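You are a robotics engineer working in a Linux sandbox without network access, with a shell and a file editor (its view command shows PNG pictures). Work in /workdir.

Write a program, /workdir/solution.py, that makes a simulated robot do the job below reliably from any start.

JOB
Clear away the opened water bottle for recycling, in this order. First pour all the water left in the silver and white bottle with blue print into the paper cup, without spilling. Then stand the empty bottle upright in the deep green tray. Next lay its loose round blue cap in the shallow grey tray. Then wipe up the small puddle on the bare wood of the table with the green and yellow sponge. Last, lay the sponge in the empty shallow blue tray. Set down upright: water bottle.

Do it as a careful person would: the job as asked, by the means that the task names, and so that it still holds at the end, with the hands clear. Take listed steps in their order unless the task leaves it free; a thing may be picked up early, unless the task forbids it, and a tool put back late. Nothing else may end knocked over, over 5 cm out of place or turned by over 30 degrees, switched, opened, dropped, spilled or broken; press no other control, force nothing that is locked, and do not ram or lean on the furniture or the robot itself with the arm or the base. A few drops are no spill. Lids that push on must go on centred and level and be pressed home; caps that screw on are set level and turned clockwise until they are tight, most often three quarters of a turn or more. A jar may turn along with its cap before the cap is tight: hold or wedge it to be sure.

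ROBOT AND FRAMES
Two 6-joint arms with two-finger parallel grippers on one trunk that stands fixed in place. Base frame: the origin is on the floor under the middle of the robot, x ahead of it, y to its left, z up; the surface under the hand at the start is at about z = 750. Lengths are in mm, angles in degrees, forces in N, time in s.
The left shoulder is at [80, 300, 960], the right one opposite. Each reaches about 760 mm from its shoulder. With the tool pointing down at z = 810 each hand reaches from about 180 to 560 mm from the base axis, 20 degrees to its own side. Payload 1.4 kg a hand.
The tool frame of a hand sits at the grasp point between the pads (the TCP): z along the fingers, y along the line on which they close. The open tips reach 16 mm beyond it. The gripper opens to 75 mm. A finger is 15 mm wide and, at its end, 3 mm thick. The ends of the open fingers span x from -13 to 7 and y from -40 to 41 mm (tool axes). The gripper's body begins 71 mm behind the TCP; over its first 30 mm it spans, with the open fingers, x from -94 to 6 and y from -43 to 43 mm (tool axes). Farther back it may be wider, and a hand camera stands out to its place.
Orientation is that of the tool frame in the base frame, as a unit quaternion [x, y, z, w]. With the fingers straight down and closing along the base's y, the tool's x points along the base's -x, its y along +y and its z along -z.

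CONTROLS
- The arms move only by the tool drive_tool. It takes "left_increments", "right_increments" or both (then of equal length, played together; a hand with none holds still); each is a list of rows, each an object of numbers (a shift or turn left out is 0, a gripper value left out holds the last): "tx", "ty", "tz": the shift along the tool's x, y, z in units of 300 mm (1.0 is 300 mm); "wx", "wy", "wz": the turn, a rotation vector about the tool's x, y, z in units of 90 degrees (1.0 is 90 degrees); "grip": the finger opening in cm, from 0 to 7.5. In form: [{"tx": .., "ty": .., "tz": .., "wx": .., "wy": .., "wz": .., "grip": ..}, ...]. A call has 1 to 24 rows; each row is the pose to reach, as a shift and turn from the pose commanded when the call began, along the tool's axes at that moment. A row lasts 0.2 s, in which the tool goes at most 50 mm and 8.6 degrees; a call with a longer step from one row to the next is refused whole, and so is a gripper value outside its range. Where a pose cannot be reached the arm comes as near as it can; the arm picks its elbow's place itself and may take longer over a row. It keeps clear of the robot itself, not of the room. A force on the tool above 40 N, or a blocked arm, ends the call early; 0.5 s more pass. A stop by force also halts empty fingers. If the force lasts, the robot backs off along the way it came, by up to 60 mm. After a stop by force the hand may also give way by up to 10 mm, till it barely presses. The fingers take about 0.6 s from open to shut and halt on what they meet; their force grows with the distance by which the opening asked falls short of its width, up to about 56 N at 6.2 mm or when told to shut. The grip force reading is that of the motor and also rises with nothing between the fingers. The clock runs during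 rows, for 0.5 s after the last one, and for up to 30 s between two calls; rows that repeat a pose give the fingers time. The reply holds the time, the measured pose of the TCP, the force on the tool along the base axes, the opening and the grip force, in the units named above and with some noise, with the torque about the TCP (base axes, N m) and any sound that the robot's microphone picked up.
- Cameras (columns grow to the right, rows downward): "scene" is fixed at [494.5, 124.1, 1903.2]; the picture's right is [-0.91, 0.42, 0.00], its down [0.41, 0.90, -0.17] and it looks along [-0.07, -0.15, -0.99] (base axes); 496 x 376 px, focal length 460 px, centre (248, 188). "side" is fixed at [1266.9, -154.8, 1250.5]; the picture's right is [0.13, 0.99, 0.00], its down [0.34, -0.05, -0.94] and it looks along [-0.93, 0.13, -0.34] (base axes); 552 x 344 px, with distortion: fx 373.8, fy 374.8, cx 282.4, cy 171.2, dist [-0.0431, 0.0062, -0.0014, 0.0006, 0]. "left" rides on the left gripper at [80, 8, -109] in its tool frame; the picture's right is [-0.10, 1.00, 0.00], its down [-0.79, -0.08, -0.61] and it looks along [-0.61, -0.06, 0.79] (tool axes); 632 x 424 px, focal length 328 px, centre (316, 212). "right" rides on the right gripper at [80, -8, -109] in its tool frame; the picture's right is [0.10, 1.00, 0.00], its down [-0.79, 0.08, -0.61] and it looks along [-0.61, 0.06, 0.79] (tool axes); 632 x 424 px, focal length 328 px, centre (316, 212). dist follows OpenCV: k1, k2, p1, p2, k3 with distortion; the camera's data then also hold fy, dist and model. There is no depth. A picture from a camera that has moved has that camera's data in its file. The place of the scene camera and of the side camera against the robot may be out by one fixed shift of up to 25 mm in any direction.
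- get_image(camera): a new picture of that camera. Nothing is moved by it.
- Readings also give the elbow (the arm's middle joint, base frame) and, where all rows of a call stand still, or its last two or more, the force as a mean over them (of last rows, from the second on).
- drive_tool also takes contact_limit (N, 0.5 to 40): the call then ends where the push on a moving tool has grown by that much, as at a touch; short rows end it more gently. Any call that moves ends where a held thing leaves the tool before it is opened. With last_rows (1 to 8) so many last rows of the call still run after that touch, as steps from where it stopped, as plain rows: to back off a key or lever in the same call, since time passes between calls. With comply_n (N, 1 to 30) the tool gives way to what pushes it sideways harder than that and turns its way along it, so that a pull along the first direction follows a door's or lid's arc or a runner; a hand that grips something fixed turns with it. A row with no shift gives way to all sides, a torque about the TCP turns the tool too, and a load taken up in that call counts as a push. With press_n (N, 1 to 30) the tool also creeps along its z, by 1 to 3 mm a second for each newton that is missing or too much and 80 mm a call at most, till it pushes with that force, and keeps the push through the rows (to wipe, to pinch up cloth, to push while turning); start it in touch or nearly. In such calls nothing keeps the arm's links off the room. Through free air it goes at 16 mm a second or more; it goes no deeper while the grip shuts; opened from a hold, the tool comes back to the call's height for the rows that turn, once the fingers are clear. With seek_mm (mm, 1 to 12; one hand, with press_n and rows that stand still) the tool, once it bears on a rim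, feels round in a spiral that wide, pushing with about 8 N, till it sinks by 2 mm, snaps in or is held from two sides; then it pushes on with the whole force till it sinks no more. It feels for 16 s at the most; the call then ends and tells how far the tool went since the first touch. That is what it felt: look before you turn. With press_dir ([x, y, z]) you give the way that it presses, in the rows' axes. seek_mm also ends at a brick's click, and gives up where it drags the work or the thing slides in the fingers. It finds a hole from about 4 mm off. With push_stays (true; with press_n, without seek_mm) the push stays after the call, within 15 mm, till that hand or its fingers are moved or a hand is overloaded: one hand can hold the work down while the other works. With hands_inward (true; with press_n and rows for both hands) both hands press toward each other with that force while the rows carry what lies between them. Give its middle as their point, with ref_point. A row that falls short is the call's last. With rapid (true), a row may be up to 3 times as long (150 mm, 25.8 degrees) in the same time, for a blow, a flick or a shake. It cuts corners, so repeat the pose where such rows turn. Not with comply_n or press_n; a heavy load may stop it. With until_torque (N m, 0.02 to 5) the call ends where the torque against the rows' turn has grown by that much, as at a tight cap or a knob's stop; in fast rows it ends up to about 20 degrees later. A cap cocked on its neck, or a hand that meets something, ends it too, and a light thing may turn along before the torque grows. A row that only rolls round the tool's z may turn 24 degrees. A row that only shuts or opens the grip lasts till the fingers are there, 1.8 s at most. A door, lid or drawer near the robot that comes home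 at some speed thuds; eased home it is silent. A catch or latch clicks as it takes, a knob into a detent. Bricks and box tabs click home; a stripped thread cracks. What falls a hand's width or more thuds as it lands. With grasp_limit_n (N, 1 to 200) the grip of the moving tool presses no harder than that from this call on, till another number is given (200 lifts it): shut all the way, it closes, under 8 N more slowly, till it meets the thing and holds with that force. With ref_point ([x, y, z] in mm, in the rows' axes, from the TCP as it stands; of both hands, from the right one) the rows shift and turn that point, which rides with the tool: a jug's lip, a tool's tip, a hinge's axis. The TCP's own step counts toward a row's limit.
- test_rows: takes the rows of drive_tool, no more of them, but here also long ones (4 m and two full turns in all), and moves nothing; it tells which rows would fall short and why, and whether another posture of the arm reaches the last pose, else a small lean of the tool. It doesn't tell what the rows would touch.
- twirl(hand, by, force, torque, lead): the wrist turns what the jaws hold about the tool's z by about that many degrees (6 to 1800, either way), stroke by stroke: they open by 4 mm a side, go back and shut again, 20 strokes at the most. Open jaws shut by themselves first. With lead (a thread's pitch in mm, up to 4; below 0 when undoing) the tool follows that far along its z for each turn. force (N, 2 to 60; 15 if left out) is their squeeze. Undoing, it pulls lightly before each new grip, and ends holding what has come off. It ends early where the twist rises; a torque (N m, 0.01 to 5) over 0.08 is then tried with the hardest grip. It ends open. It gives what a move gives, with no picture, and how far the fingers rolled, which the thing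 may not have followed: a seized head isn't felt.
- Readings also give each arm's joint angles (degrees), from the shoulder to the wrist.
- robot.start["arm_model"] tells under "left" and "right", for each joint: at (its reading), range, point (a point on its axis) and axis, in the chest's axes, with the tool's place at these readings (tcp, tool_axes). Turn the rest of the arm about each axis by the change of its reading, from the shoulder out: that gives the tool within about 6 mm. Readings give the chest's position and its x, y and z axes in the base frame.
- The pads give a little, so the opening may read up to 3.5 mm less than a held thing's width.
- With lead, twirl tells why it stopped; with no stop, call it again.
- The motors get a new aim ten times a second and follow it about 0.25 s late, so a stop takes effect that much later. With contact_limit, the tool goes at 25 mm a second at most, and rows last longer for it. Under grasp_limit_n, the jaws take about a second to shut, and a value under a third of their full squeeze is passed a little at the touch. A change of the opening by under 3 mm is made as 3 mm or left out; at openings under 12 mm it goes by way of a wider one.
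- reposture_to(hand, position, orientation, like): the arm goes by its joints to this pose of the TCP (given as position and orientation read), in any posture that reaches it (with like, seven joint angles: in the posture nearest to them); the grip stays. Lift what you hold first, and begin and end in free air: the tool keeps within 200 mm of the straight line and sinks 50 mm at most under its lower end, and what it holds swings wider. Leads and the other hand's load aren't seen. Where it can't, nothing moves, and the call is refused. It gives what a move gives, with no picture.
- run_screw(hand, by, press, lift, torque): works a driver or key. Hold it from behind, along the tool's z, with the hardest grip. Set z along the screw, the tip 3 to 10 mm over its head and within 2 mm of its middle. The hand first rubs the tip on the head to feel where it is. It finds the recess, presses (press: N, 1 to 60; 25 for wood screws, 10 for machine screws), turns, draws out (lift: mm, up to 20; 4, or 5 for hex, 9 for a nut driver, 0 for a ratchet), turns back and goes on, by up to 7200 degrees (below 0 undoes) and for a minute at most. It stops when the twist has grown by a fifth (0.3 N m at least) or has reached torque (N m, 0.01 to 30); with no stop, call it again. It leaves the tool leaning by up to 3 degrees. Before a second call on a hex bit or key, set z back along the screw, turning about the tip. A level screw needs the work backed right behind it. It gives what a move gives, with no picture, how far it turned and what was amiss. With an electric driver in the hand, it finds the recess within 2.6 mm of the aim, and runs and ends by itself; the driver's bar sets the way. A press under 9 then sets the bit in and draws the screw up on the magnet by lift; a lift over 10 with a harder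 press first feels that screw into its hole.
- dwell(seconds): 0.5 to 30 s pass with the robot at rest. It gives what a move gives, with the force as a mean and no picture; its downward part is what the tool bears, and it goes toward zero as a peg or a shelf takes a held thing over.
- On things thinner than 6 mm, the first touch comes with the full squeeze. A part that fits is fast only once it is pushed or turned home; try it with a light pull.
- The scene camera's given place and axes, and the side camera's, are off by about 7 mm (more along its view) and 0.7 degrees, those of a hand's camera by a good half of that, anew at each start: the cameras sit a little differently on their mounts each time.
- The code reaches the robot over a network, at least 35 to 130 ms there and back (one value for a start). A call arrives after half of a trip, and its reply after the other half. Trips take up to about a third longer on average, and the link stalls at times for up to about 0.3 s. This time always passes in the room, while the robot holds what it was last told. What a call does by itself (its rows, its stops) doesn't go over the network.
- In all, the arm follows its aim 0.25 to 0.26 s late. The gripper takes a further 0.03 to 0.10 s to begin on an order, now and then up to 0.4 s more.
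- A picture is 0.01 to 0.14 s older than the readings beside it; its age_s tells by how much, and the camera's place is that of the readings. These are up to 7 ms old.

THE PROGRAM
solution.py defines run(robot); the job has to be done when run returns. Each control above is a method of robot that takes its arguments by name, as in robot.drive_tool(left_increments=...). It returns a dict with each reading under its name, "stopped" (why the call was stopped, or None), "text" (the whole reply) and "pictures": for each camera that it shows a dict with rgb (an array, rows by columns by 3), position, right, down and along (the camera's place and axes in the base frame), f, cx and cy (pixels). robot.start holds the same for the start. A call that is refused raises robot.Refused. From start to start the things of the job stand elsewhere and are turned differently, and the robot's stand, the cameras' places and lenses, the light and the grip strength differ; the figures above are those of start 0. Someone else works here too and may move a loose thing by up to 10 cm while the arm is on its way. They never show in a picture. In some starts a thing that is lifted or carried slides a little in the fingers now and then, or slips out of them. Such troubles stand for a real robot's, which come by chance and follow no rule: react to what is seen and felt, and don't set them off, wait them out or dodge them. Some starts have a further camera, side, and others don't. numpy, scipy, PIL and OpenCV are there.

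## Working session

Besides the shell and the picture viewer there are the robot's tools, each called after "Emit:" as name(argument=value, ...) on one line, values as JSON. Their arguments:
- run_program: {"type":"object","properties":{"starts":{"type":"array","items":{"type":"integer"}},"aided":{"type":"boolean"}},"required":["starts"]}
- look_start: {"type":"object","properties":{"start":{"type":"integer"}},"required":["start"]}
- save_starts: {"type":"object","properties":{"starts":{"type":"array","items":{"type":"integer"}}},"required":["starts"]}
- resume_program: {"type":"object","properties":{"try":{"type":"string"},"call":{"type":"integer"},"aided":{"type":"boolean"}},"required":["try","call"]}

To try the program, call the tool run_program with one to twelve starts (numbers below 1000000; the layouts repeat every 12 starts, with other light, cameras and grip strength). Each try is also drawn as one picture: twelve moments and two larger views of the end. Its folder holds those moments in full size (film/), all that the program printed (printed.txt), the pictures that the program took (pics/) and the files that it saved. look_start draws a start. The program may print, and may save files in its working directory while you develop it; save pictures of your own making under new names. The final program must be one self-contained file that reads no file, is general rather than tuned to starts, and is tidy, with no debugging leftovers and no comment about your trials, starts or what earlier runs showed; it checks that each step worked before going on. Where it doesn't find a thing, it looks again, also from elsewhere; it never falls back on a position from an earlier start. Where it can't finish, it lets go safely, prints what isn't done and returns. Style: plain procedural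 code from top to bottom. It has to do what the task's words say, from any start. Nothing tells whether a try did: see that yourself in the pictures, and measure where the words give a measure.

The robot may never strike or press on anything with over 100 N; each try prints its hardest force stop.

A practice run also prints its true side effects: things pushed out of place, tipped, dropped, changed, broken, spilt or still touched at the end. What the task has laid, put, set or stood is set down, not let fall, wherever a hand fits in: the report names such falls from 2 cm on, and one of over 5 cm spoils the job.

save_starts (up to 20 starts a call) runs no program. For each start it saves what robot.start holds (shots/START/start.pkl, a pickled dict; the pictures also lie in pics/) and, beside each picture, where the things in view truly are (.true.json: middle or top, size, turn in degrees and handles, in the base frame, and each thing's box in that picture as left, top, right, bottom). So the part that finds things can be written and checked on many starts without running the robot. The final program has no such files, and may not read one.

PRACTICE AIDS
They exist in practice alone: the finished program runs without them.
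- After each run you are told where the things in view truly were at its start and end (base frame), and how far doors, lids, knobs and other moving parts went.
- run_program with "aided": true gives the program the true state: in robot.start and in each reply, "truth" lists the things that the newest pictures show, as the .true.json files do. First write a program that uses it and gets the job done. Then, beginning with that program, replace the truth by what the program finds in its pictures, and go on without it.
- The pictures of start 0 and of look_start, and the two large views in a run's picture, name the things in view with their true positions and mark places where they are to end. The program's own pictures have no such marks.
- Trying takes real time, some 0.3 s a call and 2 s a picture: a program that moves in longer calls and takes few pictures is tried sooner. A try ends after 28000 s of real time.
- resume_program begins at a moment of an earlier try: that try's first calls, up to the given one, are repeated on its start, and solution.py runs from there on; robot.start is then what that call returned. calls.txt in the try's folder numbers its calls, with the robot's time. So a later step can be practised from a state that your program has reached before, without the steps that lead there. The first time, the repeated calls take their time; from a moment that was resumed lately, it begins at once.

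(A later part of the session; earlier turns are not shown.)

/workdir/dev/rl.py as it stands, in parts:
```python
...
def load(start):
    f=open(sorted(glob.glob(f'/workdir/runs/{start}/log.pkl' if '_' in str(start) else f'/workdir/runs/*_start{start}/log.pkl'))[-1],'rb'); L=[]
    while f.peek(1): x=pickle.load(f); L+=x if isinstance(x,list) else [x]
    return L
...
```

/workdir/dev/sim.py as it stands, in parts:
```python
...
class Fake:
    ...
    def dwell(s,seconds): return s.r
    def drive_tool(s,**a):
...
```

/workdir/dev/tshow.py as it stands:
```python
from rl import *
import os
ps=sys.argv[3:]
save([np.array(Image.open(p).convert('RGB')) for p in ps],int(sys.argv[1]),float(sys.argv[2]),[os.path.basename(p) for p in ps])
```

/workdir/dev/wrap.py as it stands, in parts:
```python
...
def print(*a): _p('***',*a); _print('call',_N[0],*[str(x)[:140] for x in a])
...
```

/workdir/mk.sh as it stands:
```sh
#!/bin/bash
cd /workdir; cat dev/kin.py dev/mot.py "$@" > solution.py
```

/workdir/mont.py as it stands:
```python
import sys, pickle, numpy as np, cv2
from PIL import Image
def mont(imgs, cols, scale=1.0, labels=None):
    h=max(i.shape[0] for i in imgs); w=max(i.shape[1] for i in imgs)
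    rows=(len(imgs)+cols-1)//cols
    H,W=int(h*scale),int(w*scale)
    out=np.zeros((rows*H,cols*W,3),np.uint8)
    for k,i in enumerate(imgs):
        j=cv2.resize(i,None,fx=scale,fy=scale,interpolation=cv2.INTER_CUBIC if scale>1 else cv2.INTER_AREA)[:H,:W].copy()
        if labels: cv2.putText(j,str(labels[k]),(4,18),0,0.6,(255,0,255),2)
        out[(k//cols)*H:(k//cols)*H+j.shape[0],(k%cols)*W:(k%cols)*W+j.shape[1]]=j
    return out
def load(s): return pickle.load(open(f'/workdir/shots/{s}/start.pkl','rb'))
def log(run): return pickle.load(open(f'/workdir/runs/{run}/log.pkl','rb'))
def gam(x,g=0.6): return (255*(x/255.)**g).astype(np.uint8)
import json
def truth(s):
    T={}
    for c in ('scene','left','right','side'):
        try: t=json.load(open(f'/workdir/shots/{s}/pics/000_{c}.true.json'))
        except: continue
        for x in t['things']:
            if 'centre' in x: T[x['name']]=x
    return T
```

```bash
cd /workdir && cat dev/p2_vision.py | sed -n 331,700p; echo ------; cat dev/wrap.py; echo -----; cat dev/rl.py; echo ----; cat dev/drill.py; echo ----; cat dev/ed.py; cat py
```

```text
    return max((fit for fit in fits if fit['quality'] > enough and fit['share'] > 0.18),
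               key=lambda fit: fit['score'], default=None)


def study(view, wanted=(), everywhere=False):
    """Bring the places of the things in a view, and its hand's error, up to date; returns their names."""
    camera, known = view['camera'], lying()
    names = [name for name in CUTS if name not in S['held'].values() and (name in known or name in wanted)]
    names.sort(key=lambda name: distance_to(view, name, known[name]) + 2000 * ('tray' in name)
               if name in known else 5000 * (name == 'bottle'))
    fits, rest = {}, view
    for name in names:
        area, fit, place = WORK_AREA, None, known.get(name)
        if name in known and not (everywhere and name in wanted):
            area = [(v - 140, v + 140) for v in place[:2]]
        if name in wanted or (apart(place, view['at']) < 2 * (view['at'][2] - TABLE - CUTS[name][-1][0] / 2)
                              and outline(rest, name, frame_of(name, place))[1] > 0.55):
            fit = spot(rest, name, area)
        if fit:
            fits[name], place = fit, fit['place']
        if place is not None:
            seen_by = {**(fit['view'] if fit else view), 'clear': rest['clear']}
            body = carry(frame_of(name, place), shell(CUTS[name]))
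            rest = {**rest, 'clear': without(seen_by, body, 0.5)['clear']}
    if not fits:
        return []

    def state(x):
        return nudged(view, x), [frame_of(*pair) for pair in zip(fits, anchors + x[6:].reshape(-1, 3))]

    found = np.array([fit['place'] for fit in fits.values()])
    anchors = np.array([np.r_[known.get(name, place)[:2], place[2]] for name, place in zip(fits, found)])
    leeway = [[5, 5, 20] if name in known and camera != 'scene' else [999, 999, 20] for name in fits]
    spread = np.concatenate([np.repeat(S['doubt'][camera], 3) * [1, 1, 1, 1, 1, 0.7], *leeway])
    x = np.r_[np.zeros(6), (found - anchors).ravel()]
    for _ in range(3):
        x = solve(x, spread, state, [fit['match'] for fit in fits.values()], range(6, len(x), 3))
    view.update(nudged(view, x))
    if camera != 'scene':
        S['shift'][camera] = S['shift'][camera] + x[:3]
        S['tilt'][camera] = S['tilt'][camera] + x[3:6] @ spin(UP * bearing(camera, view['pivot']))
        S['doubt'][camera] = (6, 0.6)
    for name, place in zip(fits, anchors + x[6:].reshape(-1, 3)):
        if name in known and symmetry(name):
            place[2] -= symmetry(name) * round((place[2] - known[name][2]) / symmetry(name))
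        if name in wanted or apart(place, known[name]) > 20 or camera == 'scene' and fits[name]['share'] > 0.6:
            S['places'][name] = place * [1, 1, symmetry(name) > 0]
    return list(fits)


def look(camera, *wanted, everywhere=False):
    return study(make_view(snap(camera)), wanted, everywhere)


def load_view(hand):
    """The hand camera's view in tool axes, with the slopes of its picture from coarse to fine."""
    picture = snap(hand)[1]
    view = bare_view(picture, *S['mount'][hand])
    for part in hand_parts(hand, opening(hand)):
        view = without(view, part[:, :3], part[:, 3] + 3)
    light, view['slopes'] = np.log(picture['rgb'][..., ::2].astype(np.float32) + 12), []
    for blur in (4.0, 2.5, 1.5):
        band = blur * (cv2.GaussianBlur(light, (0, 0), blur) - cv2.GaussianBlur(light, (0, 0), 2 * blur))
        down, across = np.gradient(band, axis=(0, 1))
        slope = np.dstack([2 * down, across]) * view['clear'][..., None]
        view['slopes'].append(slope / np.sqrt((slope ** 2).sum(axis=2, keepdims=True) + 0.03 ** 2))
    return view


def note_load(hand):
    """Remember edges on the load, away from the pinch, with their places in tool axes."""
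    name, view, depths = S['held'][hand], load_view(hand), np.arange(50, 220.0)
    pixels = np.argwhere(np.linalg.norm(view['slopes'][1][::5, ::5], axis=2) > 0.4)[:, ::-1] * 5
    rays = np.c_[(pixels - view['centre']) / view['f'], np.ones(len(pixels))] @ view['axes'].T
    points = view['at'] + rays[:, None] * depths[:, None]
    gaps = gap_to(name, carry(S['hold'][hand], points))
    points = points[np.arange(len(points)), np.argmin(np.maximum(gaps, 0) + depths / 1000, axis=1)]
    keep = (gaps.min(axis=1) < 2.5) & (carry(S['hold'][hand], points)[:, 0] < (-24 if name == 'sponge' else 10))
    if keep.sum() < 30:
        raise RuntimeError(f'the {name} is not seen in the fingers')
    S['marks'][hand] = points[keep], [sample(slope, pixels[keep]) for slope in view['slopes']], S['hold'][hand]


def resemblance(view, level, points, then, slips):
    """How well the slopes noted at these points are met again after each slip (shift and turn)."""
    turns = Rotation.from_rotvec(np.radians(slips[:, 3:])).as_matrix()
    now = sample(view['slopes'][level], project(view, points @ turns.transpose(0, 2, 1) + slips[:, None, :3]))
    return np.einsum('tpk,pk->t', now, then) / np.sqrt((then ** 2).sum() * ((now ** 2).sum(axis=(1, 2)) + 9))


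def best_slip(view, name, points, marks, slips):
    """The slip, sought from these on, after which the noted slopes are best met again, and how well."""
    random = np.random.default_rng(0)
    for level, scatter in ((0, 1.5), (0, 1), (1, 0.8), (1, 0.6), (1, 0.5), (2, 0.4), (2, 0.3), (2, 0)):
        every = len(points) // (300 + 200 * level) + 1
        alike = np.concatenate([resemblance(view, level, points[::every], marks[level][::every], some)
                                for some in np.array_split(slips, len(slips) // 300)])
        order = np.argsort(0.01 * ((slips / SLIP[name]) ** 2).sum(axis=1) - alike)
        best = slips[order[:int(60 * scatter) + 1]]
        trials = random.choice(best, 1500) + random.normal(0, scatter, (1500, 6)) * np.repeat([1, 1.5], 3)
        slips = np.vstack([best, trials])
    return best[0], alike[order[0]]


def follow_load(hand):
    """Find how the load sits in the fingers now; returns whether its edges were found again."""
    name, view, (points, marks, (position, axes)) = S['held'][hand], load_view(hand), S['marks'][hand]
    slips = np.mgrid[-36:37:2, 0:1, -12:25:2, 0:1, -18:19:3, 0:1].reshape(6, -1).T.astype(float)
    slip, alike = best_slip(view, name, points, marks, slips)
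    if name == 'bottle' and alike < 0.5:
        rolled = np.vstack([slips + np.r_[0, 0, 0, roll * axes[2]] for roll in range(-9, 10, 3)])
        slip, alike = best_slip(view, name, points, marks, rolled)
    if alike < (0.4 if name == 'bottle' else 0.28):
        return False
    axes = axes @ spin(slip[3:]).T
    S['hold'][hand] = position - axes @ slip[:3], axes
    if np.linalg.norm(slip[:3]) > 10 or name == 'bottle' and np.linalg.norm(slip[3:]) > 5:
        note_load(hand)
    return True


def cup_tint():
    """How blue the cup's floor looks from above, against its rim; None if the floor is hidden."""
    view = make_view(snap('scene'))
    if 'cup' not in study(view):
        return None
    frame, top = frame_at(S['places']['cup']), CUTS['cup'][-1][0]
    mouth = carry(frame, shell([(top, r, r, r) for r in range(8, 40, 5)]))
    sight = mouth - view['at']
    floor = np.linalg.norm((mouth - sight * (top - 15) / sight[:, 2:] - frame[0])[:, :2], axis=1) < 29
    if floor.sum() < 12 or not in_sight(view, mouth).all():
        return None
    rim = sample(view['image'], project(view, carry(frame, shell([(top, 42, 42, 42)]))))
    colour = sample(view['image'], project(view, mouth[floor])).mean(axis=0) / np.median(rim, axis=0)
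    return (colour[BLUE] - colour[RED]) / colour.mean()


def wet_edges(view, area):
    """Cells of the table, the slope of sharp faint edges on them, and which of them are bare wood."""
    for name, place in lying().items():
        view = without(view, carry(frame_at(place), shell(CUTS[name])), 5)
    cells = grid(*[np.arange(low, high, CELL) for low, high in area], 0)
    flat = sample(view['image'], project(view, cells))
    bare = cv2.erode((in_sight(view, cells) & (flat.min(axis=2) > 0.55)).astype(np.float32), np.ones((5, 5)))
    red = np.log(np.clip(flat[..., 0], 0.1, 1.08))
    sharp, soft = [cv2.GaussianBlur(red * bare, (0, 0), blur) / (cv2.GaussianBlur(bare, (0, 0), blur) + 1e-4)
                   for blur in (0.9, 3.5)]
    bare = cv2.erode(bare, np.ones((3, 3)))
    return cells[..., :2], (np.dstack(np.gradient(sharp - soft)) * bare[..., None]).astype(np.float32), bare > 0


def wet_points(view, centre):
    """Points on the rim of any water round the centre; the cells there, and which of them are in sight.

    A short edge that runs only one way is the wood's grain.
    """
    cells, slope, bare = wet_edges(view, [(v - 70, v + 70) for v in centre])
    rim = (np.linalg.norm(slope, axis=2) > 0.012) & (np.linalg.norm(cells - centre, axis=2) < 55)
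    count, labels = cv2.connectedComponents(rim.astype(np.uint8))
    for label in range(1, count):
        edge = slope[labels == label]
        weak, strong = np.linalg.eigvalsh(edge.T @ edge)
        rim[labels == label] = len(edge) >= (12 if weak > 0.1 * strong else 45)
    return cells[rim], cells, bare


def looks_wet(view, centre):
    """Whether a patch is darker than the wood and, unlike a shadow, no warmer and sharp all round."""
    rim, cells, bare = wet_points(view, centre)
    distance = np.linalg.norm(cells - centre, axis=2)
    inner, outer = distance < 20, abs(distance - 47) < 5
    x, y = (np.vstack([rim, cells[~bare & (abs(distance - 32) < 12)]]) - centre).T
    sectors = set(np.degrees(np.arctan2(y, x))[np.hypot(x, y) > 18] // 30 % 12)
    if len(rim) < 60 or len(sectors) < 10 or bare[inner].mean() < 0.5 or bare[outer].mean() < 0.3:
        return False
    flat = sample(view['image'], project(view, np.insert(cells, 2, TABLE, axis=2)))
    red, _, blue = np.median(flat[inner & bare], axis=0) / np.median(flat[outer & bare], axis=0)
    return 0.72 < red < 0.94 and 0.98 < blue / red < 1.09


def spot_puddle(view):
    """The rim of a roundish patch of wet wood, or None."""
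    cells, slope, _ = wet_edges(view, WORK_AREA)
    slope = slope / np.maximum(np.linalg.norm(slope, axis=2, keepdims=True), 0.015)
    x, y = np.mgrid[-22:23, -22:23] * CELL
    radius = np.hypot(x, y) + 1e-6
    ring = np.dstack([x, y]) / radius[..., None] ** 2 * (abs(radius - 30) < 13)[..., None] * CELL / (2 * np.pi)
    score = cv2.matchTemplate(np.maximum(np.linalg.norm(slope, axis=2, keepdims=True) - 0.5, 0) * 2 * slope,
                              ring.astype(np.float32), cv2.TM_CCORR)
    score = cv2.GaussianBlur(score, (0, 0), 2)
    while score.max() > 0.8:
        i, j = np.unravel_index(score.argmax(), score.shape)
        if looks_wet(view, cells[i + 22, j + 22]):
            return wet_points(view, cells[i + 22, j + 22])[0]
        score[max(i - 22, 0):i + 23, max(j - 22, 0):j + 23] = 0
    return None
------

# ---- development logging
import pickle as _pk, time as _tm, traceback as _tb
class _Log:
    n=0
    def append(s,x):
        with open('log.pkl','ab') as f: _pk.dump(x,f)
        s.n+=1
    def __len__(s): return s.n
_RESUME=None; _SEAT=False
_LOG=_Log(); _T={}; _N=[0]; _OUT=[]; _EXTRA=False
np.set_printoptions(linewidth=220,suppress=True,precision=1)
def _p(*a):
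    with open('dev.txt','a') as f: f.write(' '.join(str(x) for x in a)+'\n')
_print=print
def print(*a): _p('***',*a); _print('call',_N[0],*[str(x)[:140] for x in a])
def _who():
    return '/'.join(f.name for f in _tb.extract_stack() if f.name in _SHOW)
_SHOW='bear_down release confirm check_water clear_hands prepare pour stand_bottle lay_cap wipe lay_sponge fetch find search home_in set_down check_in wipe_over see_water creep travel withdraw park stays check_load put_aside'.split()
class _Robot:
    def __init__(s,r): s.r=r; s.start=r.start; s.Refused=r.Refused
    def __getattr__(s,k):
        def f(**a):
            _N[0]+=1; r=getattr(s.r,k)(**a)
            if r.get('truth'): _T.update({t['name']:{**t,'n':_N[0]} for t in r['truth'] if 'centre' in t})
            if k=='drive_tool':
                h='left' if 'left_increments' in a else 'right'
                x=[l for l in r['text'].split('\n') if any(w in l for w in ('sound','hear','slid','slip'))]
                if r['stopped'] or x: _p('   !',_N[0],h,(r['stopped'] or '')[:170],*x)
            return r
        return f
_snap,_study,_drive,_grip,_run,_wet=snap,study,drive,grip,run,wet_points
def snap(camera,tag=''):
    s=_snap(camera); pic=dict(s[1]); pic['rgb']=cv2.imencode('.png',pic['rgb'])[1]
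    _LOG.append({'n':_N[0],'who':_who()+tag,'camera':camera,'pic':pic,'readings':{k:v for k,v in S['readings'].items() if k not in('pictures','text','truth')},'truth':dict(_T),
      'S':_pk.loads(_pk.dumps({k:v for k,v in S.items() if k not in('robot','readings')}))})
    return s
def study(view,wanted=(),everywhere=False):
    old=dict(S['places']); c=view['camera']; sh=S['shift'].get(c,0)*1
    f=_study(view,wanted,everywhere)
    mv=[f'MOVED {n}{(S["places"][n]-old[n])}' for n in old if n in S['places'] and apart(old[n],S['places'][n])>12]
    _p('  look',len(_LOG)-1,_who(),c,'+'.join(wanted) if len(wanted)<4 else 'all','->',','.join(n[:5] for n in f),'MISS' if set(wanted)-set(f) else '',*(('d',S['shift'][c]-sh,'tilt',S['tilt'][c]) if c!='scene' else ()),*mv)
    return f
def wet_points(view,centre):
    r=_wet(view,centre); _p('  wet',view['camera'],len(r[0]),round(float(r[2][np.linalg.norm(r[1]-centre,axis=2)<45].mean()),2),*((r[0].mean(axis=0),np.ptp(r[0],axis=0)) if len(r[0]) else ())); return r
def drive(hand,path,*o):
    try: _drive(hand,path,*o)
    finally:
        p,R=pose(hand); r=S['readings']; _p(' go',_N[0],_who(),hand,len(path),'t',r['time_s'],'at',p,'err',p-path[-1][0],round(np.linalg.norm(turn_between(R,path[-1][1])),1),'F',r[hand+'_wrist_force'],'w',opening(hand),r[hand+'_finger_force'])
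        if _EXTRA and S['held'][hand] and len(path)>4 and 'wipe_over' in _who():
            snap(hand,'+x'); _p('  xpic',len(_LOG)-1)
        if _SEAT and _who().startswith(('lay_sponge/creep','lay_sponge/release')): snap(hand,'+x'); _p('   T',*[(n[:6],_T[n]['centre']) for n in ('sponge','blue card tray') if n in _T])
        if _EXTRA and _who()=='pour' and len(path)>4: snap('right','+x')
def grip(hand,width,force=200):
    _grip(hand,width,force); _p(' grip',_N[0],hand,width,'->',opening(hand),S['readings'][hand+'_finger_force'])
_tint=cup_tint
def cup_tint():
    r=_tint(); _p('  tint',r); return r
_follow=follow_load; _res=resemblance; _A=[0]
def resemblance(v,level,p,t,sl):
    r=_res(v,level,p,t,sl); _A[0]=max(_A[0],r.max()) if level==2 else 0; return r
def follow_load(hand):
    r=_follow(hand); H0=S['marks'][hand][2]; H=S['hold'][hand]; _p('  load',len(_LOG)-1,_who(),S['held'][hand],r,round(float(_A[0]),2),H[0]-H0[0],turn_between(H0[1],H[1])); return r
def run(robot):
    try:
        if _RESUME:
            import base64; S.update({'faint':set(),'marks':{},'taken':{},**_pk.loads(base64.b64decode(_RESUME[0])),'robot':_Robot(robot),'readings':robot.start}); exec(_RESUME[1],globals())
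        else: _run(_Robot(robot))
    except Exception: _p(_tb.format_exc()); _print(_tb.format_exc()[-600:])
    finally:
        try: snap('scene')
        except Exception: pass
-----
"""replay of logged looks"""
import pickle,sys,glob,gt
from mont import mont,gam,Image
exec(''.join(open(f'/workdir/dev/{f}.py').read() for f in ('p1_geometry','p2_vision','p3_steps')))
np.set_printoptions(linewidth=220,suppress=True,precision=1)
TN={'bottle':'water can','cup':'paper cup','cap':'water can cap','sponge':'sponge','green tray':'green dice tray','grey tray':'grey plate tray','blue tray':'blue card tray'}
def tplace(T,n):
    t=T[TN[n]]; return np.array([*t['centre'][:2],0 if not symmetry(n) else gt.syaw(t) if n=='sponge' else t['yaw']+90 if n=='blue tray' else t['yaw']])
def load(start):
    f=open(sorted(glob.glob(f'/workdir/runs/{start}/log.pkl' if '_' in str(start) else f'/workdir/runs/*_start{start}/log.pkl'))[-1],'rb'); L=[]
    while f.peek(1): x=pickle.load(f); L+=x if isinstance(x,list) else [x]
    return L
def shot(l):
    S.clear(); S['faint']=set(); S.update(pickle.loads(pickle.dumps(l['S']))); S['readings']=l['readings']; pic=dict(l['pic']); pic['rgb']=cv2.imdecode(pic['rgb'],1)
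    S['doubt']={k:(v if np.ndim(v) else np.array([7*v,v*(.5 if v==1 else 1)])) for k,v in S['doubt'].items()}
    return l['camera'],pic,l['readings']
def dots(im,px,k=1,col=(255,0,255)):
    for u in (px+.5)*k-.5: cv2.circle(im,(int(u[0]*16),int(u[1]*16)),10,col,-1,cv2.LINE_AA,4)
def overlay(view,rgb,names,k=1):
    im=cv2.resize(rgb,None,fx=k,fy=k,interpolation=cv2.INTER_CUBIC) if k!=1 else rgb.copy()
    for n in names:
        F=frame_of(n,S['places'][n]) if 'frame_of' in globals() else frame_at(S['places'][n]); rows,sh=outline(view,n,F)
        if len(rows): dots(im,project(view,carry(F,rows[:,:3])),k)
    return im
def save(ims,cols,k=1,lab=None): Image.fromarray(mont(ims,cols,k,lab)).save('/workdir/pics/t.png')
if __name__=='__main__':
    ims=[];lab=[]
    for a in sys.argv[3:]:
        s,ii=a.split(':'); L=load(s)
        for i in ii.split(','): l=L[int(i)]; ims.append(gam(shot(l)[1]['rgb'],.85)); lab.append(f'{s}:{i} '+l['who'][-28:])
    save(ims,int(sys.argv[1]),float(sys.argv[2]),lab)
----

# ---- practice drills: stale beliefs and dropped loads
_DRILL={(579,146):('pour','cup',(-30,-70)),(443,144):('take the bottle','bottle',(-20,75)),(547,147):('get at the green tray','green tray',(40,80)),
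 (442,3):('take the cap','cap',(60,-20)),(513,222):('get at the grey tray','grey tray',(-20,70)),(421,177):('take the sponge','sponge',(-20,70)),
 (449,90):('get at the blue tray','blue tray',(0,80)),(420,127):('lay_cap/find/travel','cap',0),(482,174):('wipe/wipe_over/travel','sponge',0),
 (530,165):('lay_sponge/find/travel','sponge',0),(555,178):('pour/fetch','bottle',0)}
_D=[None]
def _fire(key):
    if _D[0] is None and 'water can' in _T: _D[0]=_DRILL.get(tuple(int(v) for v in _T['water can']['centre'][:2]),())
    if _D[0] and _D[0][0]==key:
        _,name,d=_D[0]
        if d==0:
            h=[h for h in SIDE if S['held'][h]==name]
            if not h: return
            send(h[0],[{'grip':7.2 if name!='cap' else 5}]*2); send(h[0],[{'grip':4.4 if name=='sponge' else 0}]*2)
        else: S['places'][name]=S['places'][name]+[*d,0]
        _D[0]=(); print('DRILL',key,name,d)
_choose,_study2,_drive2=choose,study,drive
def choose(hand,options,ignore,what,width=None):
    r=_choose(hand,options,ignore,what,width)
    if what!='pour': _fire(what)
    return r
def study(*a,**k):
    r=_study2(*a,**k)
    if _who()=='pour': _fire('pour')
    return r
def drive(hand,path,*o):
    _drive2(hand,path,*o)
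    if _who()!='pour': _fire(_who())
----
import re
def sub(path, pairs):
    s=open(path).read()
    for a,b in pairs:
        assert s.count(a)==1,(s.count(a),a)
        s=s.replace(a,b)
    open(path,'w').write(s)
#!/bin/bash
PYTHONPATH=$PYTHONPATH:/workdir:/workdir/dev OMP_NUM_THREADS=1 OPENBLAS_NUM_THREADS=1 exec python3 "$@"
```

```bash
cd /workdir && head -3 runs/030_start1006/calls.txt; ./py - <<'EOF'
import json,glob,os
for p in sorted(glob.glob('runs/030_start1006/pics/3[2-5]*_*.json')):
    j=json.load(open(p)); print(os.path.basename(p), {k:(v if not isinstance(v,list) else [round(x,1) for x in v]) for k,v in j.items() if k in ('position','time_s','age_s','call')})
EOF
grep -n "get_image" runs/030_start1006/calls.txt | tail -40 | tr '\n' ';'; ls runs/030_start1006/film; ls runs | grep 905
```

```text
1 1.1 s dwell
2 1.2 s get_image
3 1.3 s get_image
324_right.json {'position': [385.3, -419.1, 869.3], 'age_s': 0.099}
325_right.json {'position': [385.2, -419.1, 869.1], 'age_s': 0.102}
348_right.json {'position': [378.8, -425.8, 889.7], 'age_s': 0.085}
349_scene.json {'position': [487.1, 287.8, 1853.3], 'age_s': 0.102}
350_scene.json {'position': [487.1, 287.8, 1853.3], 'age_s': 0.091}
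352_right.json {'position': [266.3, -278.8, 985.6], 'age_s': 0.079}
354_right.json {'position': [241.7, -298.6, 992.3], 'age_s': 0.104}
355_scene.json {'position': [487.1, 287.8, 1853.3], 'age_s': 0.11}
357_right.json {'position': [235.0, -306.1, 994.0], 'age_s': 0.08}
359_right.json {'position': [261.7, -366.8, 891.4], 'age_s': 0.083}
191:191 262.1 s get_image;193:193 264.9 s get_image;201:201 271.6 s get_image;203:203 273.0 s get_image;210:210 279.0 s get_image;212:212 281.7 s get_image;213:213 283.1 s get_image;215:215 286.0 s get_image;216:216 286.1 s get_image;279:279 377.9 s get_image;281:281 381.3 s get_image;282:282 381.5 s get_image;283:283 381.8 s get_image;284:284 383.0 s get_image;286:286 385.8 s get_image;288:288 390.3 s get_image;289:289 391.7 s get_image;294:294 395.2 s get_image;295:295 395.5 s get_image;317:317 415.1 s get_image;318:318 416.4 s get_image;319:319 417.8 s get_image;321:321 421.8 s get_image;323:323 425.5 s get_image;324:324 426.0 s get_image;326:326 427.4 s get_image;328:328 429.6 s get_image;334:334 433.9 s get_image;341:341 440.2 s get_image;343:343 442.8 s get_image;344:344 444.3 s get_image;346:346 447.4 s get_image;348:348 451.9 s get_image;349:349 453.4 s get_image;353:353 456.2 s get_image;354:354 456.5 s get_image;375:375 475.7 s get_image;377:377 481.6 s get_image;378:378 482.0 s get_image;379:379 482.4 s get_image;00_0s.png
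01_31s.png
02_61s.png
03_101s.png
04_146s.png
05_185s.png
06_259s.png
07_338s.png
08_404s.png
09_426s.png
10_482s.png
11_482s.png
027_start905
028_start905
029_start905
```

```bash
cd /workdir && for d in runs/*_start905; do echo $d; cat $d/printed.txt | tail -4; [ -f $d/dev.txt ] && grep -n "lay_sponge" $d/dev.txt | sed -n 1,400p | grep -A14 -B12 -m1 "release" | cut -c1-220; done; grep -h " grip" runs/029_start905/dev.txt | tail -12
```

```text
runs/027_start905
All done.
runs/028_start905
call 306 All done.
299: go 284 lay_sponge/creep right 1 t 386.7 at [ 554.2 -406.   807.3] err [0.6 0.9 2.9] 0.4 F [-8.3, 0.6, 0.4] w 44.8 4.9
300: go 285 lay_sponge/creep right 1 t 387.5 at [ 554.  -407.8  802.4] err [ 0.4 -0.9 -2. ] 0.3 F [2.6, 1.1, 0.5] w 44.8 4.5
301: go 286 lay_sponge/creep right 1 t 388.3 at [ 553.7 -405.8  802.3] err [ 0.  1. -2.] 0.4 F [-5.9, -0.9, 1.0] w 44.8 4.7
302: go 287 lay_sponge/creep right 1 t 389.4 at [ 551.8 -407.7  801.9] err [-1.8 -0.8 -2.5] 0.5 F [-8.1, -0.2, -0.9] w 44.8 4.6
303: go 288 lay_sponge/creep right 1 t 390.1 at [ 553.3 -406.9  802.2] err [0.7 0.3 4.9] 0.2 F [-1.2, 0.0, 0.3] w 44.8 5.1
304: go 289 lay_sponge/creep right 1 t 391.0 at [ 556.1 -407.5  796.2] err [ 2.4 -0.6  3.4] 0.5 F [0.3, 0.4, 1.4] w 44.8 4.9
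305: go 290 lay_sponge/creep right 1 t 391.8 at [ 555.8 -409.7  794. ] err [ 0.9  1.4 -0.5] 0.3 F [-0.8, 0.8, 0.5] w 44.8 4.8
306: go 291 lay_sponge/creep right 1 t 392.6 at [ 552.9 -414.4  791.8] err [-0.9  0.4 -1. ] 0.2 F [-2.4, -0.1, 0.3] w 44.8 4.5
307: go 292 lay_sponge/creep right 1 t 393.4 at [ 552.3 -415.5  789.1] err [-0.8 -2.1 -1. ] 0.4 F [-2.5, 0.8, 1.4] w 44.8 4.8
308: go 293 lay_sponge/creep right 1 t 394.2 at [ 552.8 -412.9  789.1] err [-0.5 -0.4  0.7] 0.5 F [-1.3, -0.9, 0.1] w 44.8 5.1
309: go 294 lay_sponge/creep right 1 t 395.0 at [ 553.4 -411.4  786.3] err [-0.1  0.1 -0.4] 0.2 F [-3.8, 0.2, 1.9] w 44.8 4.6
310: go 295 lay_sponge/creep right 1 t 395.9 at [ 553.9 -411.   786.6] err [ 0.2 -0.5  1.6] 0.2 F [2.0, -0.3, 0.2] w 44.8 4.9
312: go 297 lay_sponge/release/creep right 1 t 397.9 at [ 551.8 -411.3  787.3] err [-2.6 -0.2 -7.6] 0.6 F [8.0, -0.4, -1.6] w 74.8 0.1
313: go 298 lay_sponge/release/creep right 2 t 399.0 at [ 549.8 -411.2  794.2] err [-4.3 -0.2 -8.6] 1.2 F [6.0, 0.2, -2.6] w 74.8 0.1
314: go 299 lay_sponge/release/creep right 2 t 400.0 at [ 553.8 -411.4  812.3] err [-0.1 -0.4  1.7] 0.4 F [-0.4, -0.3, -1.4] w 74.8 0.1
315: go 300 lay_sponge/release right 7 t 402.0 at [ 551.9 -371.   842.3] err [-0.2 -0.1 -1.6] 0.5 F [0.6, -0.8, -1.6] w 74.8 0.0
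317:  look 73 lay_sponge/check_in right sponge+blue tray -> spong MISS d [ 1.1  0.2 -1.6] tilt [ 1.  -3.1 -2.6]
runs/029_start905
call 307 lay_sponge: the sponge is not in the blue tray
call 380 All done.
311: go 283 lay_sponge/creep right 1 t 390.4 at [ 555.  -409.2  804.2] err [ 1.5 -0.7  0.4] 0.5 F [-11.9, 1.3, 0.4] w 44.8 5.8
312: go 284 lay_sponge/creep right 1 t 391.3 at [ 555.3 -408.9  801.9] err [ 1.8 -0.4 -1.8] 0.5 F [0.4, 0.1, 0.3] w 44.8 5.4
313: go 285 lay_sponge/creep right 1 t 392.2 at [ 551.4 -407.8  800.4] err [-2.1  0.7 -3.4] 0.6 F [-1.7, -1.1, 0.2] w 44.8 4.9
314: go 286 lay_sponge/creep right 1 t 393.0 at [ 552.4 -408.3  801.3] err [-1.   0.2 -2.5] 0.4 F [6.2, 0.7, 0.1] w 44.8 5.1
315: go 287 lay_sponge/creep right 1 t 393.8 at [ 554.  -408.4  801.4] err [1.1 0.  4.6] 0.3 F [1.1, -0.2, 1.2] w 44.8 5.1
316: go 288 lay_sponge/creep right 1 t 394.6 at [ 555.6 -408.9  798. ] err [ 2.1 -0.4  5.8] 0.7 F [-3.6, -0.2, 1.0] w 44.8 5.2
317: go 289 lay_sponge/creep right 1 t 395.4 at [ 553.3 -409.6  792.7] err [-0.2 -1.1  0.4] 0.2 F [-2.6, 0.1, 0.2] w 44.8 5.0
318: go 290 lay_sponge/creep right 1 t 396.2 at [ 553.9 -411.4  792.8] err [0.4 1.6 0.3] 0.2 F [-0.9, 0.5, 2.0] w 44.8 4.9
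319: go 291 lay_sponge/creep right 1 t 397.1 at [ 552.2 -417.   790.5] err [-1.4 -0.5 -1.7] 0.4 F [-7.6, 0.6, 0.4] w 44.8 5.2
320: go 292 lay_sponge/creep right 1 t 397.9 at [ 553.3 -417.6  787.9] err [ 0.6 -2.2 -0.6] 0.5 F [-2.3, -0.2, 0.8] w 44.8 5.1
321: go 293 lay_sponge/creep right 1 t 398.6 at [ 551.8 -414.2  784.3] err [-1.3 -0.4 -2.2] 0.5 F [5.9, -0.3, -1.1] w 44.8 5.3
322: go 294 lay_sponge/creep right 1 t 399.5 at [ 553.3 -411.6  785.5] err [-0.2  0.6  1.1] 0.2 F [-3.9, -1.0, 1.9] w 44.8 5.0
324: go 296 lay_sponge/release/creep right 1 t 401.5 at [ 551.  -411.5  785.7] err [-2.3  0.1 -7.9] 0.6 F [0.1, -0.3, -1.5] w 74.8 0.0
325: go 297 lay_sponge/release/creep right 2 t 402.5 at [ 549.3 -410.2  794.3] err [-4.1  1.4 -7.3] 1.4 F [1.2, -1.8, -2.6] w 74.8 0.1
326: go 298 lay_sponge/release/creep right 2 t 403.7 at [ 555.2 -410.9  809.4] err [ 1.8  0.7 -0.1] 0.4 F [-2.4, -0.8, -2.1] w 74.8 0.1
327: go 299 lay_sponge/release right 7 t 405.8 at [ 551.6 -374.2  846.4] err [-0.1 -2.3  3.3] 0.6 F [2.5, -1.0, -1.7] w 74.8 0.0
329:  look 73 lay_sponge/check_in right sponge+blue tray -> blue  MISS d [1.  2.4 0.3] tilt [ 1.1 -3.3 -2.5]
330:  look 74 lay_sponge/check_in scene sponge+blue tray -> bottl,cup,cap,green,grey  MISS
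331:  look 75 lay_sponge/check_in/find scene  -> bottl,cup,cap,green,grey  
332: go 304 lay_sponge/check_in/find/travel right 14 t 413.9 at [ 487.6 -396.   913.7] err [3.7 3.5 3.6] 0.8 F [8.6, -0.9, 1.3] w 74.8 0.1
333:  look 76 lay_sponge/check_in/find right sponge -> spong,cap,blue ,grey   d [-6.8 -2.7 -0.4] tilt [ 1.1 -3.3 -2.5] MOVED sponge[33.6  0.5 11.9]
334: go 306 lay_sponge/check_in/find/travel right 2 t 418.0 at [ 513.6 -401.8  916.5] err [-3.6 -1.8  6.4] 0.8 F [-7.8, 1.3, -2.4] w 74.8 0.1
335:  look 77 lay_sponge/check_in/find right sponge -> spong,cap,blue ,grey   d [-1.  -0.8 -0. ] tilt [ 0.9 -3.4 -2.6]
336:*** lay_sponge: the sponge is not in the blue tray
337:  look 78 lay_sponge/fetch/find scene  -> bottl,cup,cap,spong,green,grey  
338: go 309 lay_sponge/fetch/find/travel right 1 t 420.6 at [ 512.1 -404.8  912.7] err [1.7 2.3 2.6] 0.8 F [-3.8, 1.2, 1.8] w 74.8 0.1
339:  look 79 lay_sponge/fetch/find right sponge -> spong,cap,blue ,grey   d [-1.4  0.9  0.2] tilt [ 0.7 -3.4 -2.6]
 grip 41 left 0 -> 60.0 60.1
 grip 115 left 75.0 -> 74.8 0.1
 grip 121 left 75.0 -> 74.8 0.1
 grip 142 right 0 -> 38.4 16.3
 grip 163 right 58 -> 58.4 0.1
 grip 169 right 75.0 -> 75.2 0.2
 grip 193 right 44.0 -> 44.8 6.1
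 grip 295 right 75.0 -> 74.8 0.1
 grip 300 right 75.0 -> 74.8 0.0
 grip 334 right 44.0 -> 44.8 6.1
 grip 365 right 75.0 -> 74.8 0.1
 grip 371 right 75.0 -> 74.8 0.0
```

```bash
cd /workdir && sed -n 294,319p runs/030_start1006/calls.txt | tr '\n' ';'; echo; ./py dev/rl.py 3 0.8 029_start905:71,72,73 028_start905:71,72,73 && cp pics/t.png pics/t905.png; cp solution.py keep_final_v3.py; cp dev/p1_geometry.py dev/p1_geometry.v3; cp dev/p2_vision.py dev/p2_vision.v3; cp dev/p3_steps.py dev/p3_steps.v3
```

```text
294 395.2 s get_image;295 395.5 s get_image;296 397.4 s drive_tool;297 398.1 s drive_tool;298 398.9 s drive_tool;299 399.7 s drive_tool;300 400.5 s drive_tool;301 401.3 s drive_tool;302 402.1 s drive_tool;303 402.8 s drive_tool;304 403.6 s drive_tool;305 404.4 s drive_tool;306 405.2 s drive_tool;307 405.9 s drive_tool;308 406.7 s drive_tool;309 407.5 s drive_tool;310 408.7 s drive_tool;311 409.5 s drive_tool;312 410.4 s drive_tool;313 411.2 s drive_tool;314 412.0 s drive_tool;315 414.0 s drive_tool;316 415.1 s drive_tool;317 415.1 s get_image;318 416.4 s get_image;319 417.8 s get_image;
```

View /workdir/pics/t905.png

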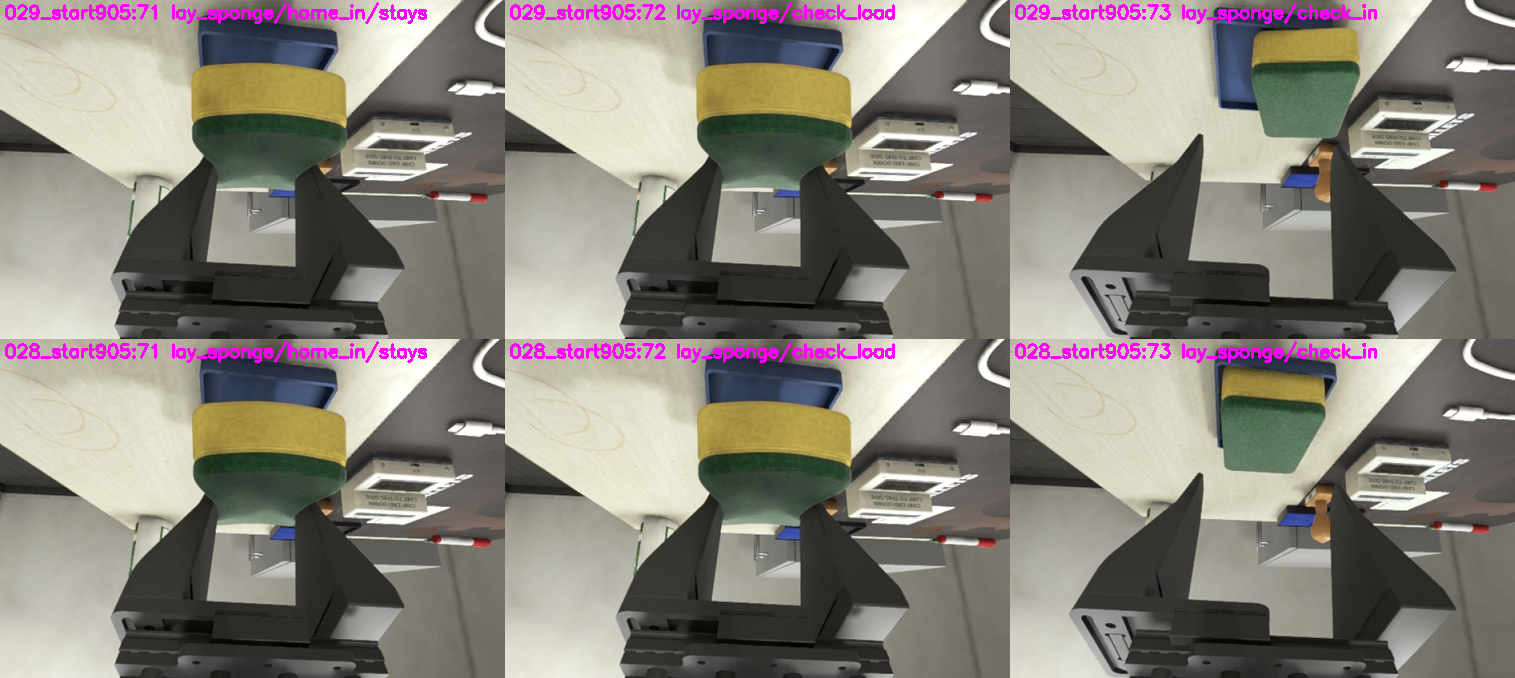

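```bash
cd /workdir && cat > solution.py <<'EOF'
import numpy as np
from scipy.spatial.transform import Rotation
def run(robot):
    now = robot.start
    def show(tag):
        for cam in ('right', 'scene', 'side'):
            try: r = robot.get_image(camera=cam)
            except Exception: continue
            if cam == 'right':
                print(tag, now['right_position'], now['right_grip_width'], [(t['name'], t['centre'], t.get('size'), t.get('yaw')) for t in r.get('truth', []) if t['name'] in ('sponge', 'blue card tray')])
    def go(p, n):
        R = Rotation.from_quat(now['right_orientation']).as_matrix(); d = (p - np.array(now['right_position'])) @ R / 300
        return robot.drive_tool(right_increments=[dict(zip(('tx','ty','tz'), (d*k/n).tolist())) for k in range(1, n+1)])
    show('held')
    p0 = np.array(now['right_position']); z = Rotation.from_quat(now['right_orientation']).as_matrix()[:, 2]
    if now['right_grip_width'] < 60:
        now = robot.drive_tool(right_increments=[{'grip': 7.5}]*2, grasp_limit_n=200); show('open')
    for h in (6, 12, 18, 24):
        now = go(p0 + [0, 0, h], 1); show('up %d' % h)
    now = go(p0 - 70*z, 7); show('back')
EOF
```

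```text
(no output)
```

Emit:
resume_program(try="030_start1006", call=309, aided=true)

```text
start 1006: the program crashed; ended at 408 s after 1 calls; force stops 0; side effects: sponge is still touched; picture: runs/031_start1006/film.png
truly, at the start (base frame, mm): water can middle [555.0, 178.0, 840.0], turned 90.0 degrees; paper cup middle [499.0, 67.0, 806.0], turned -18.0 degrees; green dice tray top [439.0, 357.0, 752.0], turned 99.0 degrees; water can cap middle [410.0, 0.0, 758.0], turned -90.0 degrees; grey plate tray top [590.0, -200.0, 752.0], turned 0.0 degrees; sponge middle [405.0, -127.0, 766.0]; blue card tray top [449.0, -270.0, 752.0], turned 68.0 degrees; blue card tray middle [449.0, -270.0, 755.0], turned -22.0 degrees; green dice tray middle [439.0, 357.0, 764.0], turned 9.0 degrees; grey plate tray middle [590.0, -200.0, 756.0], turned -90.0 degrees; white charging plug middle [711.0, -335.0, 754.0], turned 90.0 degrees; chip card reader middle [700.0, -416.0, 771.0], turned -180.0 degrees; spray bottle trigger middle [410.0, -638.0, 975.0], turned to -0.0 degrees (shut 0.0, open 20.0); laminated guide board middle [707.0, 430.0, 752.0], turned 180.0 degrees; rubber stamp middle [660.0, -530.0, 790.0], turned -90.0 degrees; round power plug middle [710.0, -135.0, 755.0], turned 90.0 degrees
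truly, at the end (base frame, mm): water can middle [437.0, 352.0, 842.0], turned 122.0 degrees; paper cup middle [499.0, 67.0, 806.0], turned -18.0 degrees; green dice tray top [439.0, 357.0, 752.0], turned 99.0 degrees; water can cap middle [592.0, -199.0, 760.0], turned -120.0 degrees; grey plate tray top [590.0, -200.0, 752.0], turned 0.0 degrees; sponge middle [450.0, -266.0, 770.0]; blue card tray top [450.0, -267.0, 752.0], turned 68.0 degrees; blue card tray middle [450.0, -267.0, 755.0], turned -22.0 degrees; grey plate tray middle [590.0, -200.0, 756.0], turned -90.0 degrees; white charging plug middle [711.0, -335.0, 754.0], turned 90.0 degrees; chip card reader middle [700.0, -416.0, 771.0], turned -180.0 degrees; round power plug middle [710.0, -135.0, 755.0], turned 90.0 degrees; rubber stamp middle [660.0, -530.0, 790.0], turned -90.0 degrees; black touchscreen wallet middle [716.0, -37.0, 756.0], turned -169.0 degrees; white charging lead middle [822.0, -289.0, 753.0]; round power lead middle [822.0, -181.0, 753.0]
truly, parts that move: spray bottle trigger turns from 0 (shut) to 20 (open) degrees: -0 at the start, -0 to -0 on the way, -0 at the end; cased miner fan turns from 0 (shut) to 360 (open) degrees: 0 at the start, 0 to 0 on the way, 0 at the end
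Traceback (most recent call last):
  File "solution.py", line 14, in run
    show('held')
    ~~~~^^^^^^^^
  File "solution.py", line 10, in show
    print(tag, now['right_position'], now['right_grip_width'], [(t['name'], t['centre'], t.get('size'), t.get('yaw')) for t in r.get('truth', []) if t['name'] in ('sponge', 'blue card tray')])
                                                                            ~^^^^^^^^^^
KeyError: 'centre'
```

```bash
cd /workdir && sed -i "s/if t\['name'\] in ('sponge', 'blue card tray')/if t['name'] in ('sponge', 'blue card tray') and 'centre' in t/" solution.py
```

```text
(no output)
```

Emit:
resume_program(try="030_start1006", call=309, aided=true)

```text
start 1006: the program ran to its end; ended at 416 s after 27 calls; force stops 0; side effects: none; picture: runs/032_start1006/film.png
truly, at the start (base frame, mm): water can middle [555.0, 178.0, 840.0], turned 90.0 degrees; paper cup middle [499.0, 67.0, 806.0], turned -18.0 degrees; green dice tray top [439.0, 357.0, 752.0], turned 99.0 degrees; water can cap middle [410.0, 0.0, 758.0], turned -90.0 degrees; grey plate tray top [590.0, -200.0, 752.0], turned 0.0 degrees; sponge middle [405.0, -127.0, 766.0]; blue card tray top [449.0, -270.0, 752.0], turned 68.0 degrees; blue card tray middle [449.0, -270.0, 755.0], turned -22.0 degrees; green dice tray middle [439.0, 357.0, 764.0], turned 9.0 degrees; grey plate tray middle [590.0, -200.0, 756.0], turned -90.0 degrees; white charging plug middle [711.0, -335.0, 754.0], turned 90.0 degrees; chip card reader middle [700.0, -416.0, 771.0], turned -180.0 degrees; spray bottle trigger middle [410.0, -638.0, 975.0], turned to -0.0 degrees (shut 0.0, open 20.0); laminated guide board middle [707.0, 430.0, 752.0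], turned 180.0 degrees; rubber stamp middle [660.0, -530.0, 790.0], turned -90.0 degrees; round power plug middle [710.0, -135.0, 755.0], turned 90.0 degrees
truly, at the end (base frame, mm): water can middle [437.0, 352.0, 842.0], turned 122.0 degrees; paper cup middle [499.0, 67.0, 806.0], turned -18.0 degrees; green dice tray top [439.0, 357.0, 752.0], turned 99.0 degrees; water can cap middle [592.0, -199.0, 760.0], turned -120.0 degrees; grey plate tray top [590.0, -200.0, 752.0], turned 0.0 degrees; sponge middle [464.0, -271.0, 774.0]; blue card tray top [450.0, -267.0, 752.0], turned 68.0 degrees; blue card tray middle [450.0, -267.0, 755.0], turned -22.0 degrees; grey plate tray middle [590.0, -200.0, 756.0], turned -90.0 degrees; white charging plug middle [711.0, -335.0, 754.0], turned 90.0 degrees; chip card reader middle [700.0, -416.0, 771.0], turned -180.0 degrees; rubber stamp middle [660.0, -530.0, 790.0], turned -90.0 degrees; round power plug middle [710.0, -135.0, 755.0], turned 90.0 degrees; spray bottle trigger middle [410.0, -638.0, 975.0], turned to -0.0 degrees (shut 0.0, open 20.0); spray bottle middle [410.0, -675.0, 885.0], turned -90.0 degrees; black touchscreen wallet middle [716.0, -37.0, 756.0], turned -169.0 degrees
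truly, parts that move: spray bottle trigger turns from 0 (shut) to 20 (open) degrees: -0 at the start, -0 to -0 on the way, -0 at the end
held [447.4, -274.1, 788.2] 43.6 [('sponge', [450.0, -266.0, 770.0], None, None), ('blue card tray', [450.0, -267.0, 755.0], [76.0, 104.0, 10.0], -22.0)]
open [447.2, -274.1, 787.7] 74.9 [('sponge', [451.0, -266.0, 768.0], None, None), ('blue card tray', [450.0, -267.0, 755.0], [76.0, 104.0, 10.0], -22.0)]
up 6 [444.3, -274.0, 787.7] 74.9 [('sponge', [451.0, -266.0, 768.0], None, None), ('blue card tray', [450.0, -267.0, 755.0], [76.0, 104.0, 10.0], -22.0)]
up 12 [444.0, -274.1, 797.3] 74.9 [('sponge', [451.0, -266.0, 770.0], None, None), ('blue card tray', [450.0, -267.0, 755.0], [76.0, 104.0, 10.0], -22.0)]
up 18 [447.1, -274.2, 806.2] 74.9 [('sponge', [456.0, -264.0, 775.0], None, None), ('blue card tray', [450.0, -267.0, 755.0], [76.0, 104.0, 10.0], -22.0)]
up 24 [447.0, -274.4, 811.4] 74.9 [('sponge', [457.0, -264.0, 779.0], None, None), ('blue card tray', [450.0, -267.0, 755.0], [76.0, 104.0, 10.0], -22.0)]
back [430.4, -308.7, 848.4] 74.9 [('sponge', [464.0, -271.0, 774.0], None, None), ('blue card tray', [450.0, -267.0, 755.0], [76.0, 104.0, 10.0], -22.0)]
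```

```bash
cd /workdir && cp keep_final_v3.py solution.py; ls runs/032_start1006/pics/*.png | xargs -n1 basename | tr '\n' ' '; P=runs/032_start1006/pics; ./py dev/tshow.py 3 0.8 $(ls $P/*right.png | tail -7 | sed -n '1,2p;4,7p') && cp pics/t.png pics/t1006.png
```

```text
349_right.png 350_scene.png 351_side.png 353_right.png 354_scene.png 355_side.png 357_right.png 358_scene.png 359_side.png 361_right.png 362_scene.png 363_side.png 365_right.png 366_scene.png 367_side.png 369_right.png 370_scene.png 371_side.png 373_right.png 374_scene.png 375_side.png 
```

View /workdir/pics/t1006.png

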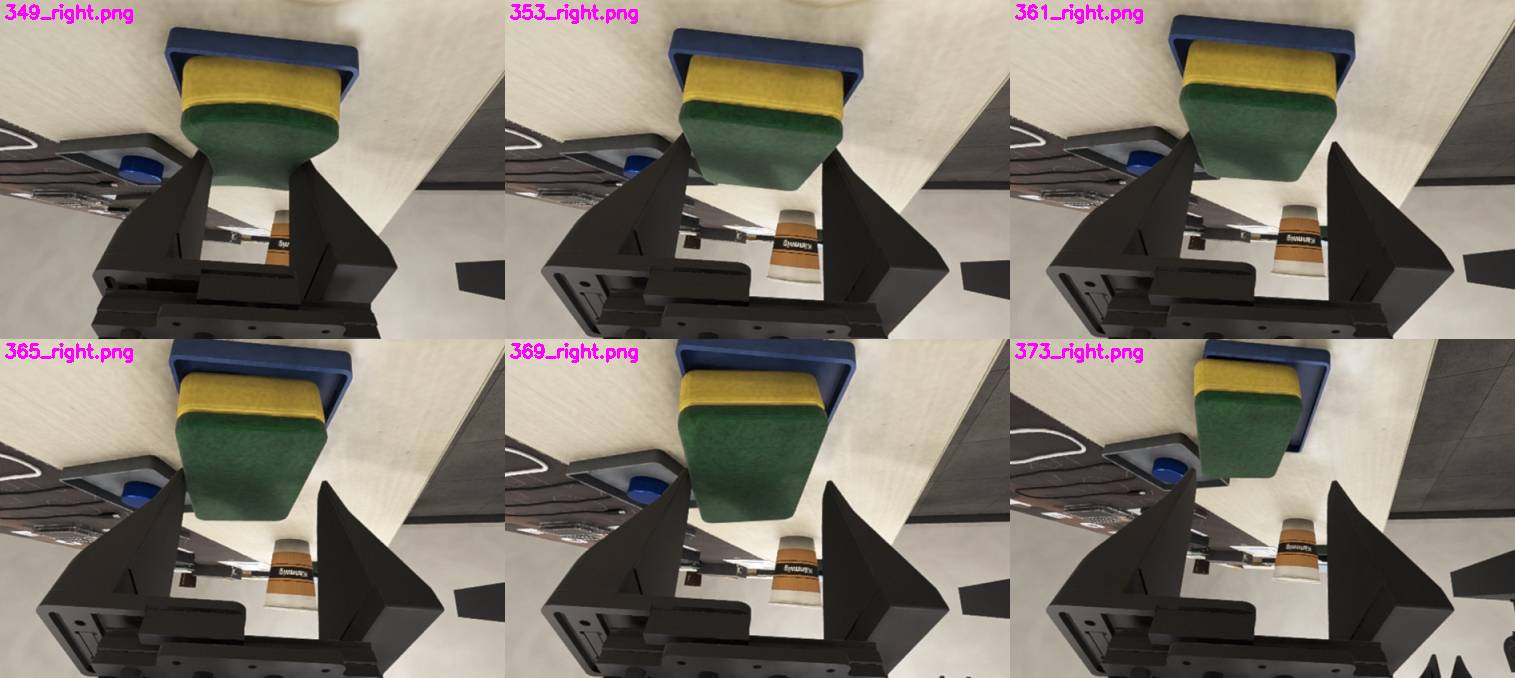

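```bash
cd /workdir && cat > dev/probe.py <<'EOF'
import numpy as np
from scipy.spatial.transform import Rotation
def run(robot):
    N = [robot.start]
    p0 = np.array(N[0]['right_position']); R0 = Rotation.from_quat(N[0]['right_orientation']).as_matrix()
    y = R0[:, 1]; z = R0[:, 2]; f = z * [1, 1, 0]; f /= np.linalg.norm(f); U = np.array([0, 0, 1.])
    def show(tag):
        r = robot.get_image(camera='right'); T = {t['name']: np.array(t['centre']) for t in r.get('truth', []) if 'centre' in t}
        loc = lambda v: np.round([v @ f, v @ y, v[2]], 1)
        print(tag, 'hand', loc(np.array(N[0]['right_position']) - p0), N[0]['right_grip_width'], N[0]['right_finger_force'], *[(k, loc(T[k] - p0 * [1, 1, 0]).tolist()) for k in ('sponge', 'blue card tray') if k in T])
    def go(a, b, c, n=1):
        p = p0 + a * f + b * y + c * U
        R = Rotation.from_quat(N[0]['right_orientation']).as_matrix(); d = (p - np.array(N[0]['right_position'])) @ R / 300
        N[0] = robot.drive_tool(right_increments=[dict(zip(('tx','ty','tz'), (d*k/n).tolist())) for k in range(1, n+1)]); show((a, b, c))
    def grip(w):
        N[0] = robot.drive_tool(right_increments=[{'grip': w / 10}]*2, grasp_limit_n=200); show('grip %d' % w)
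    def wait(s):
        N[0] = robot.dwell(seconds=s); show('wait')
    show('held')
    exec(PLAN)
EOF
mk(){ (cat dev/probe.py; echo "PLAN = '''$1'''") > solution.py; }; declare -f mk > dev/mk.sh
mk "grip(75); go(0,0,12); go(0,0,18); go(0,0,24); wait(3); wait(5); go(0,0,30); go(0,0,36); go(0,0,44); go(0,0,52); go(0,0,60)"
```

```text
(no output)
```

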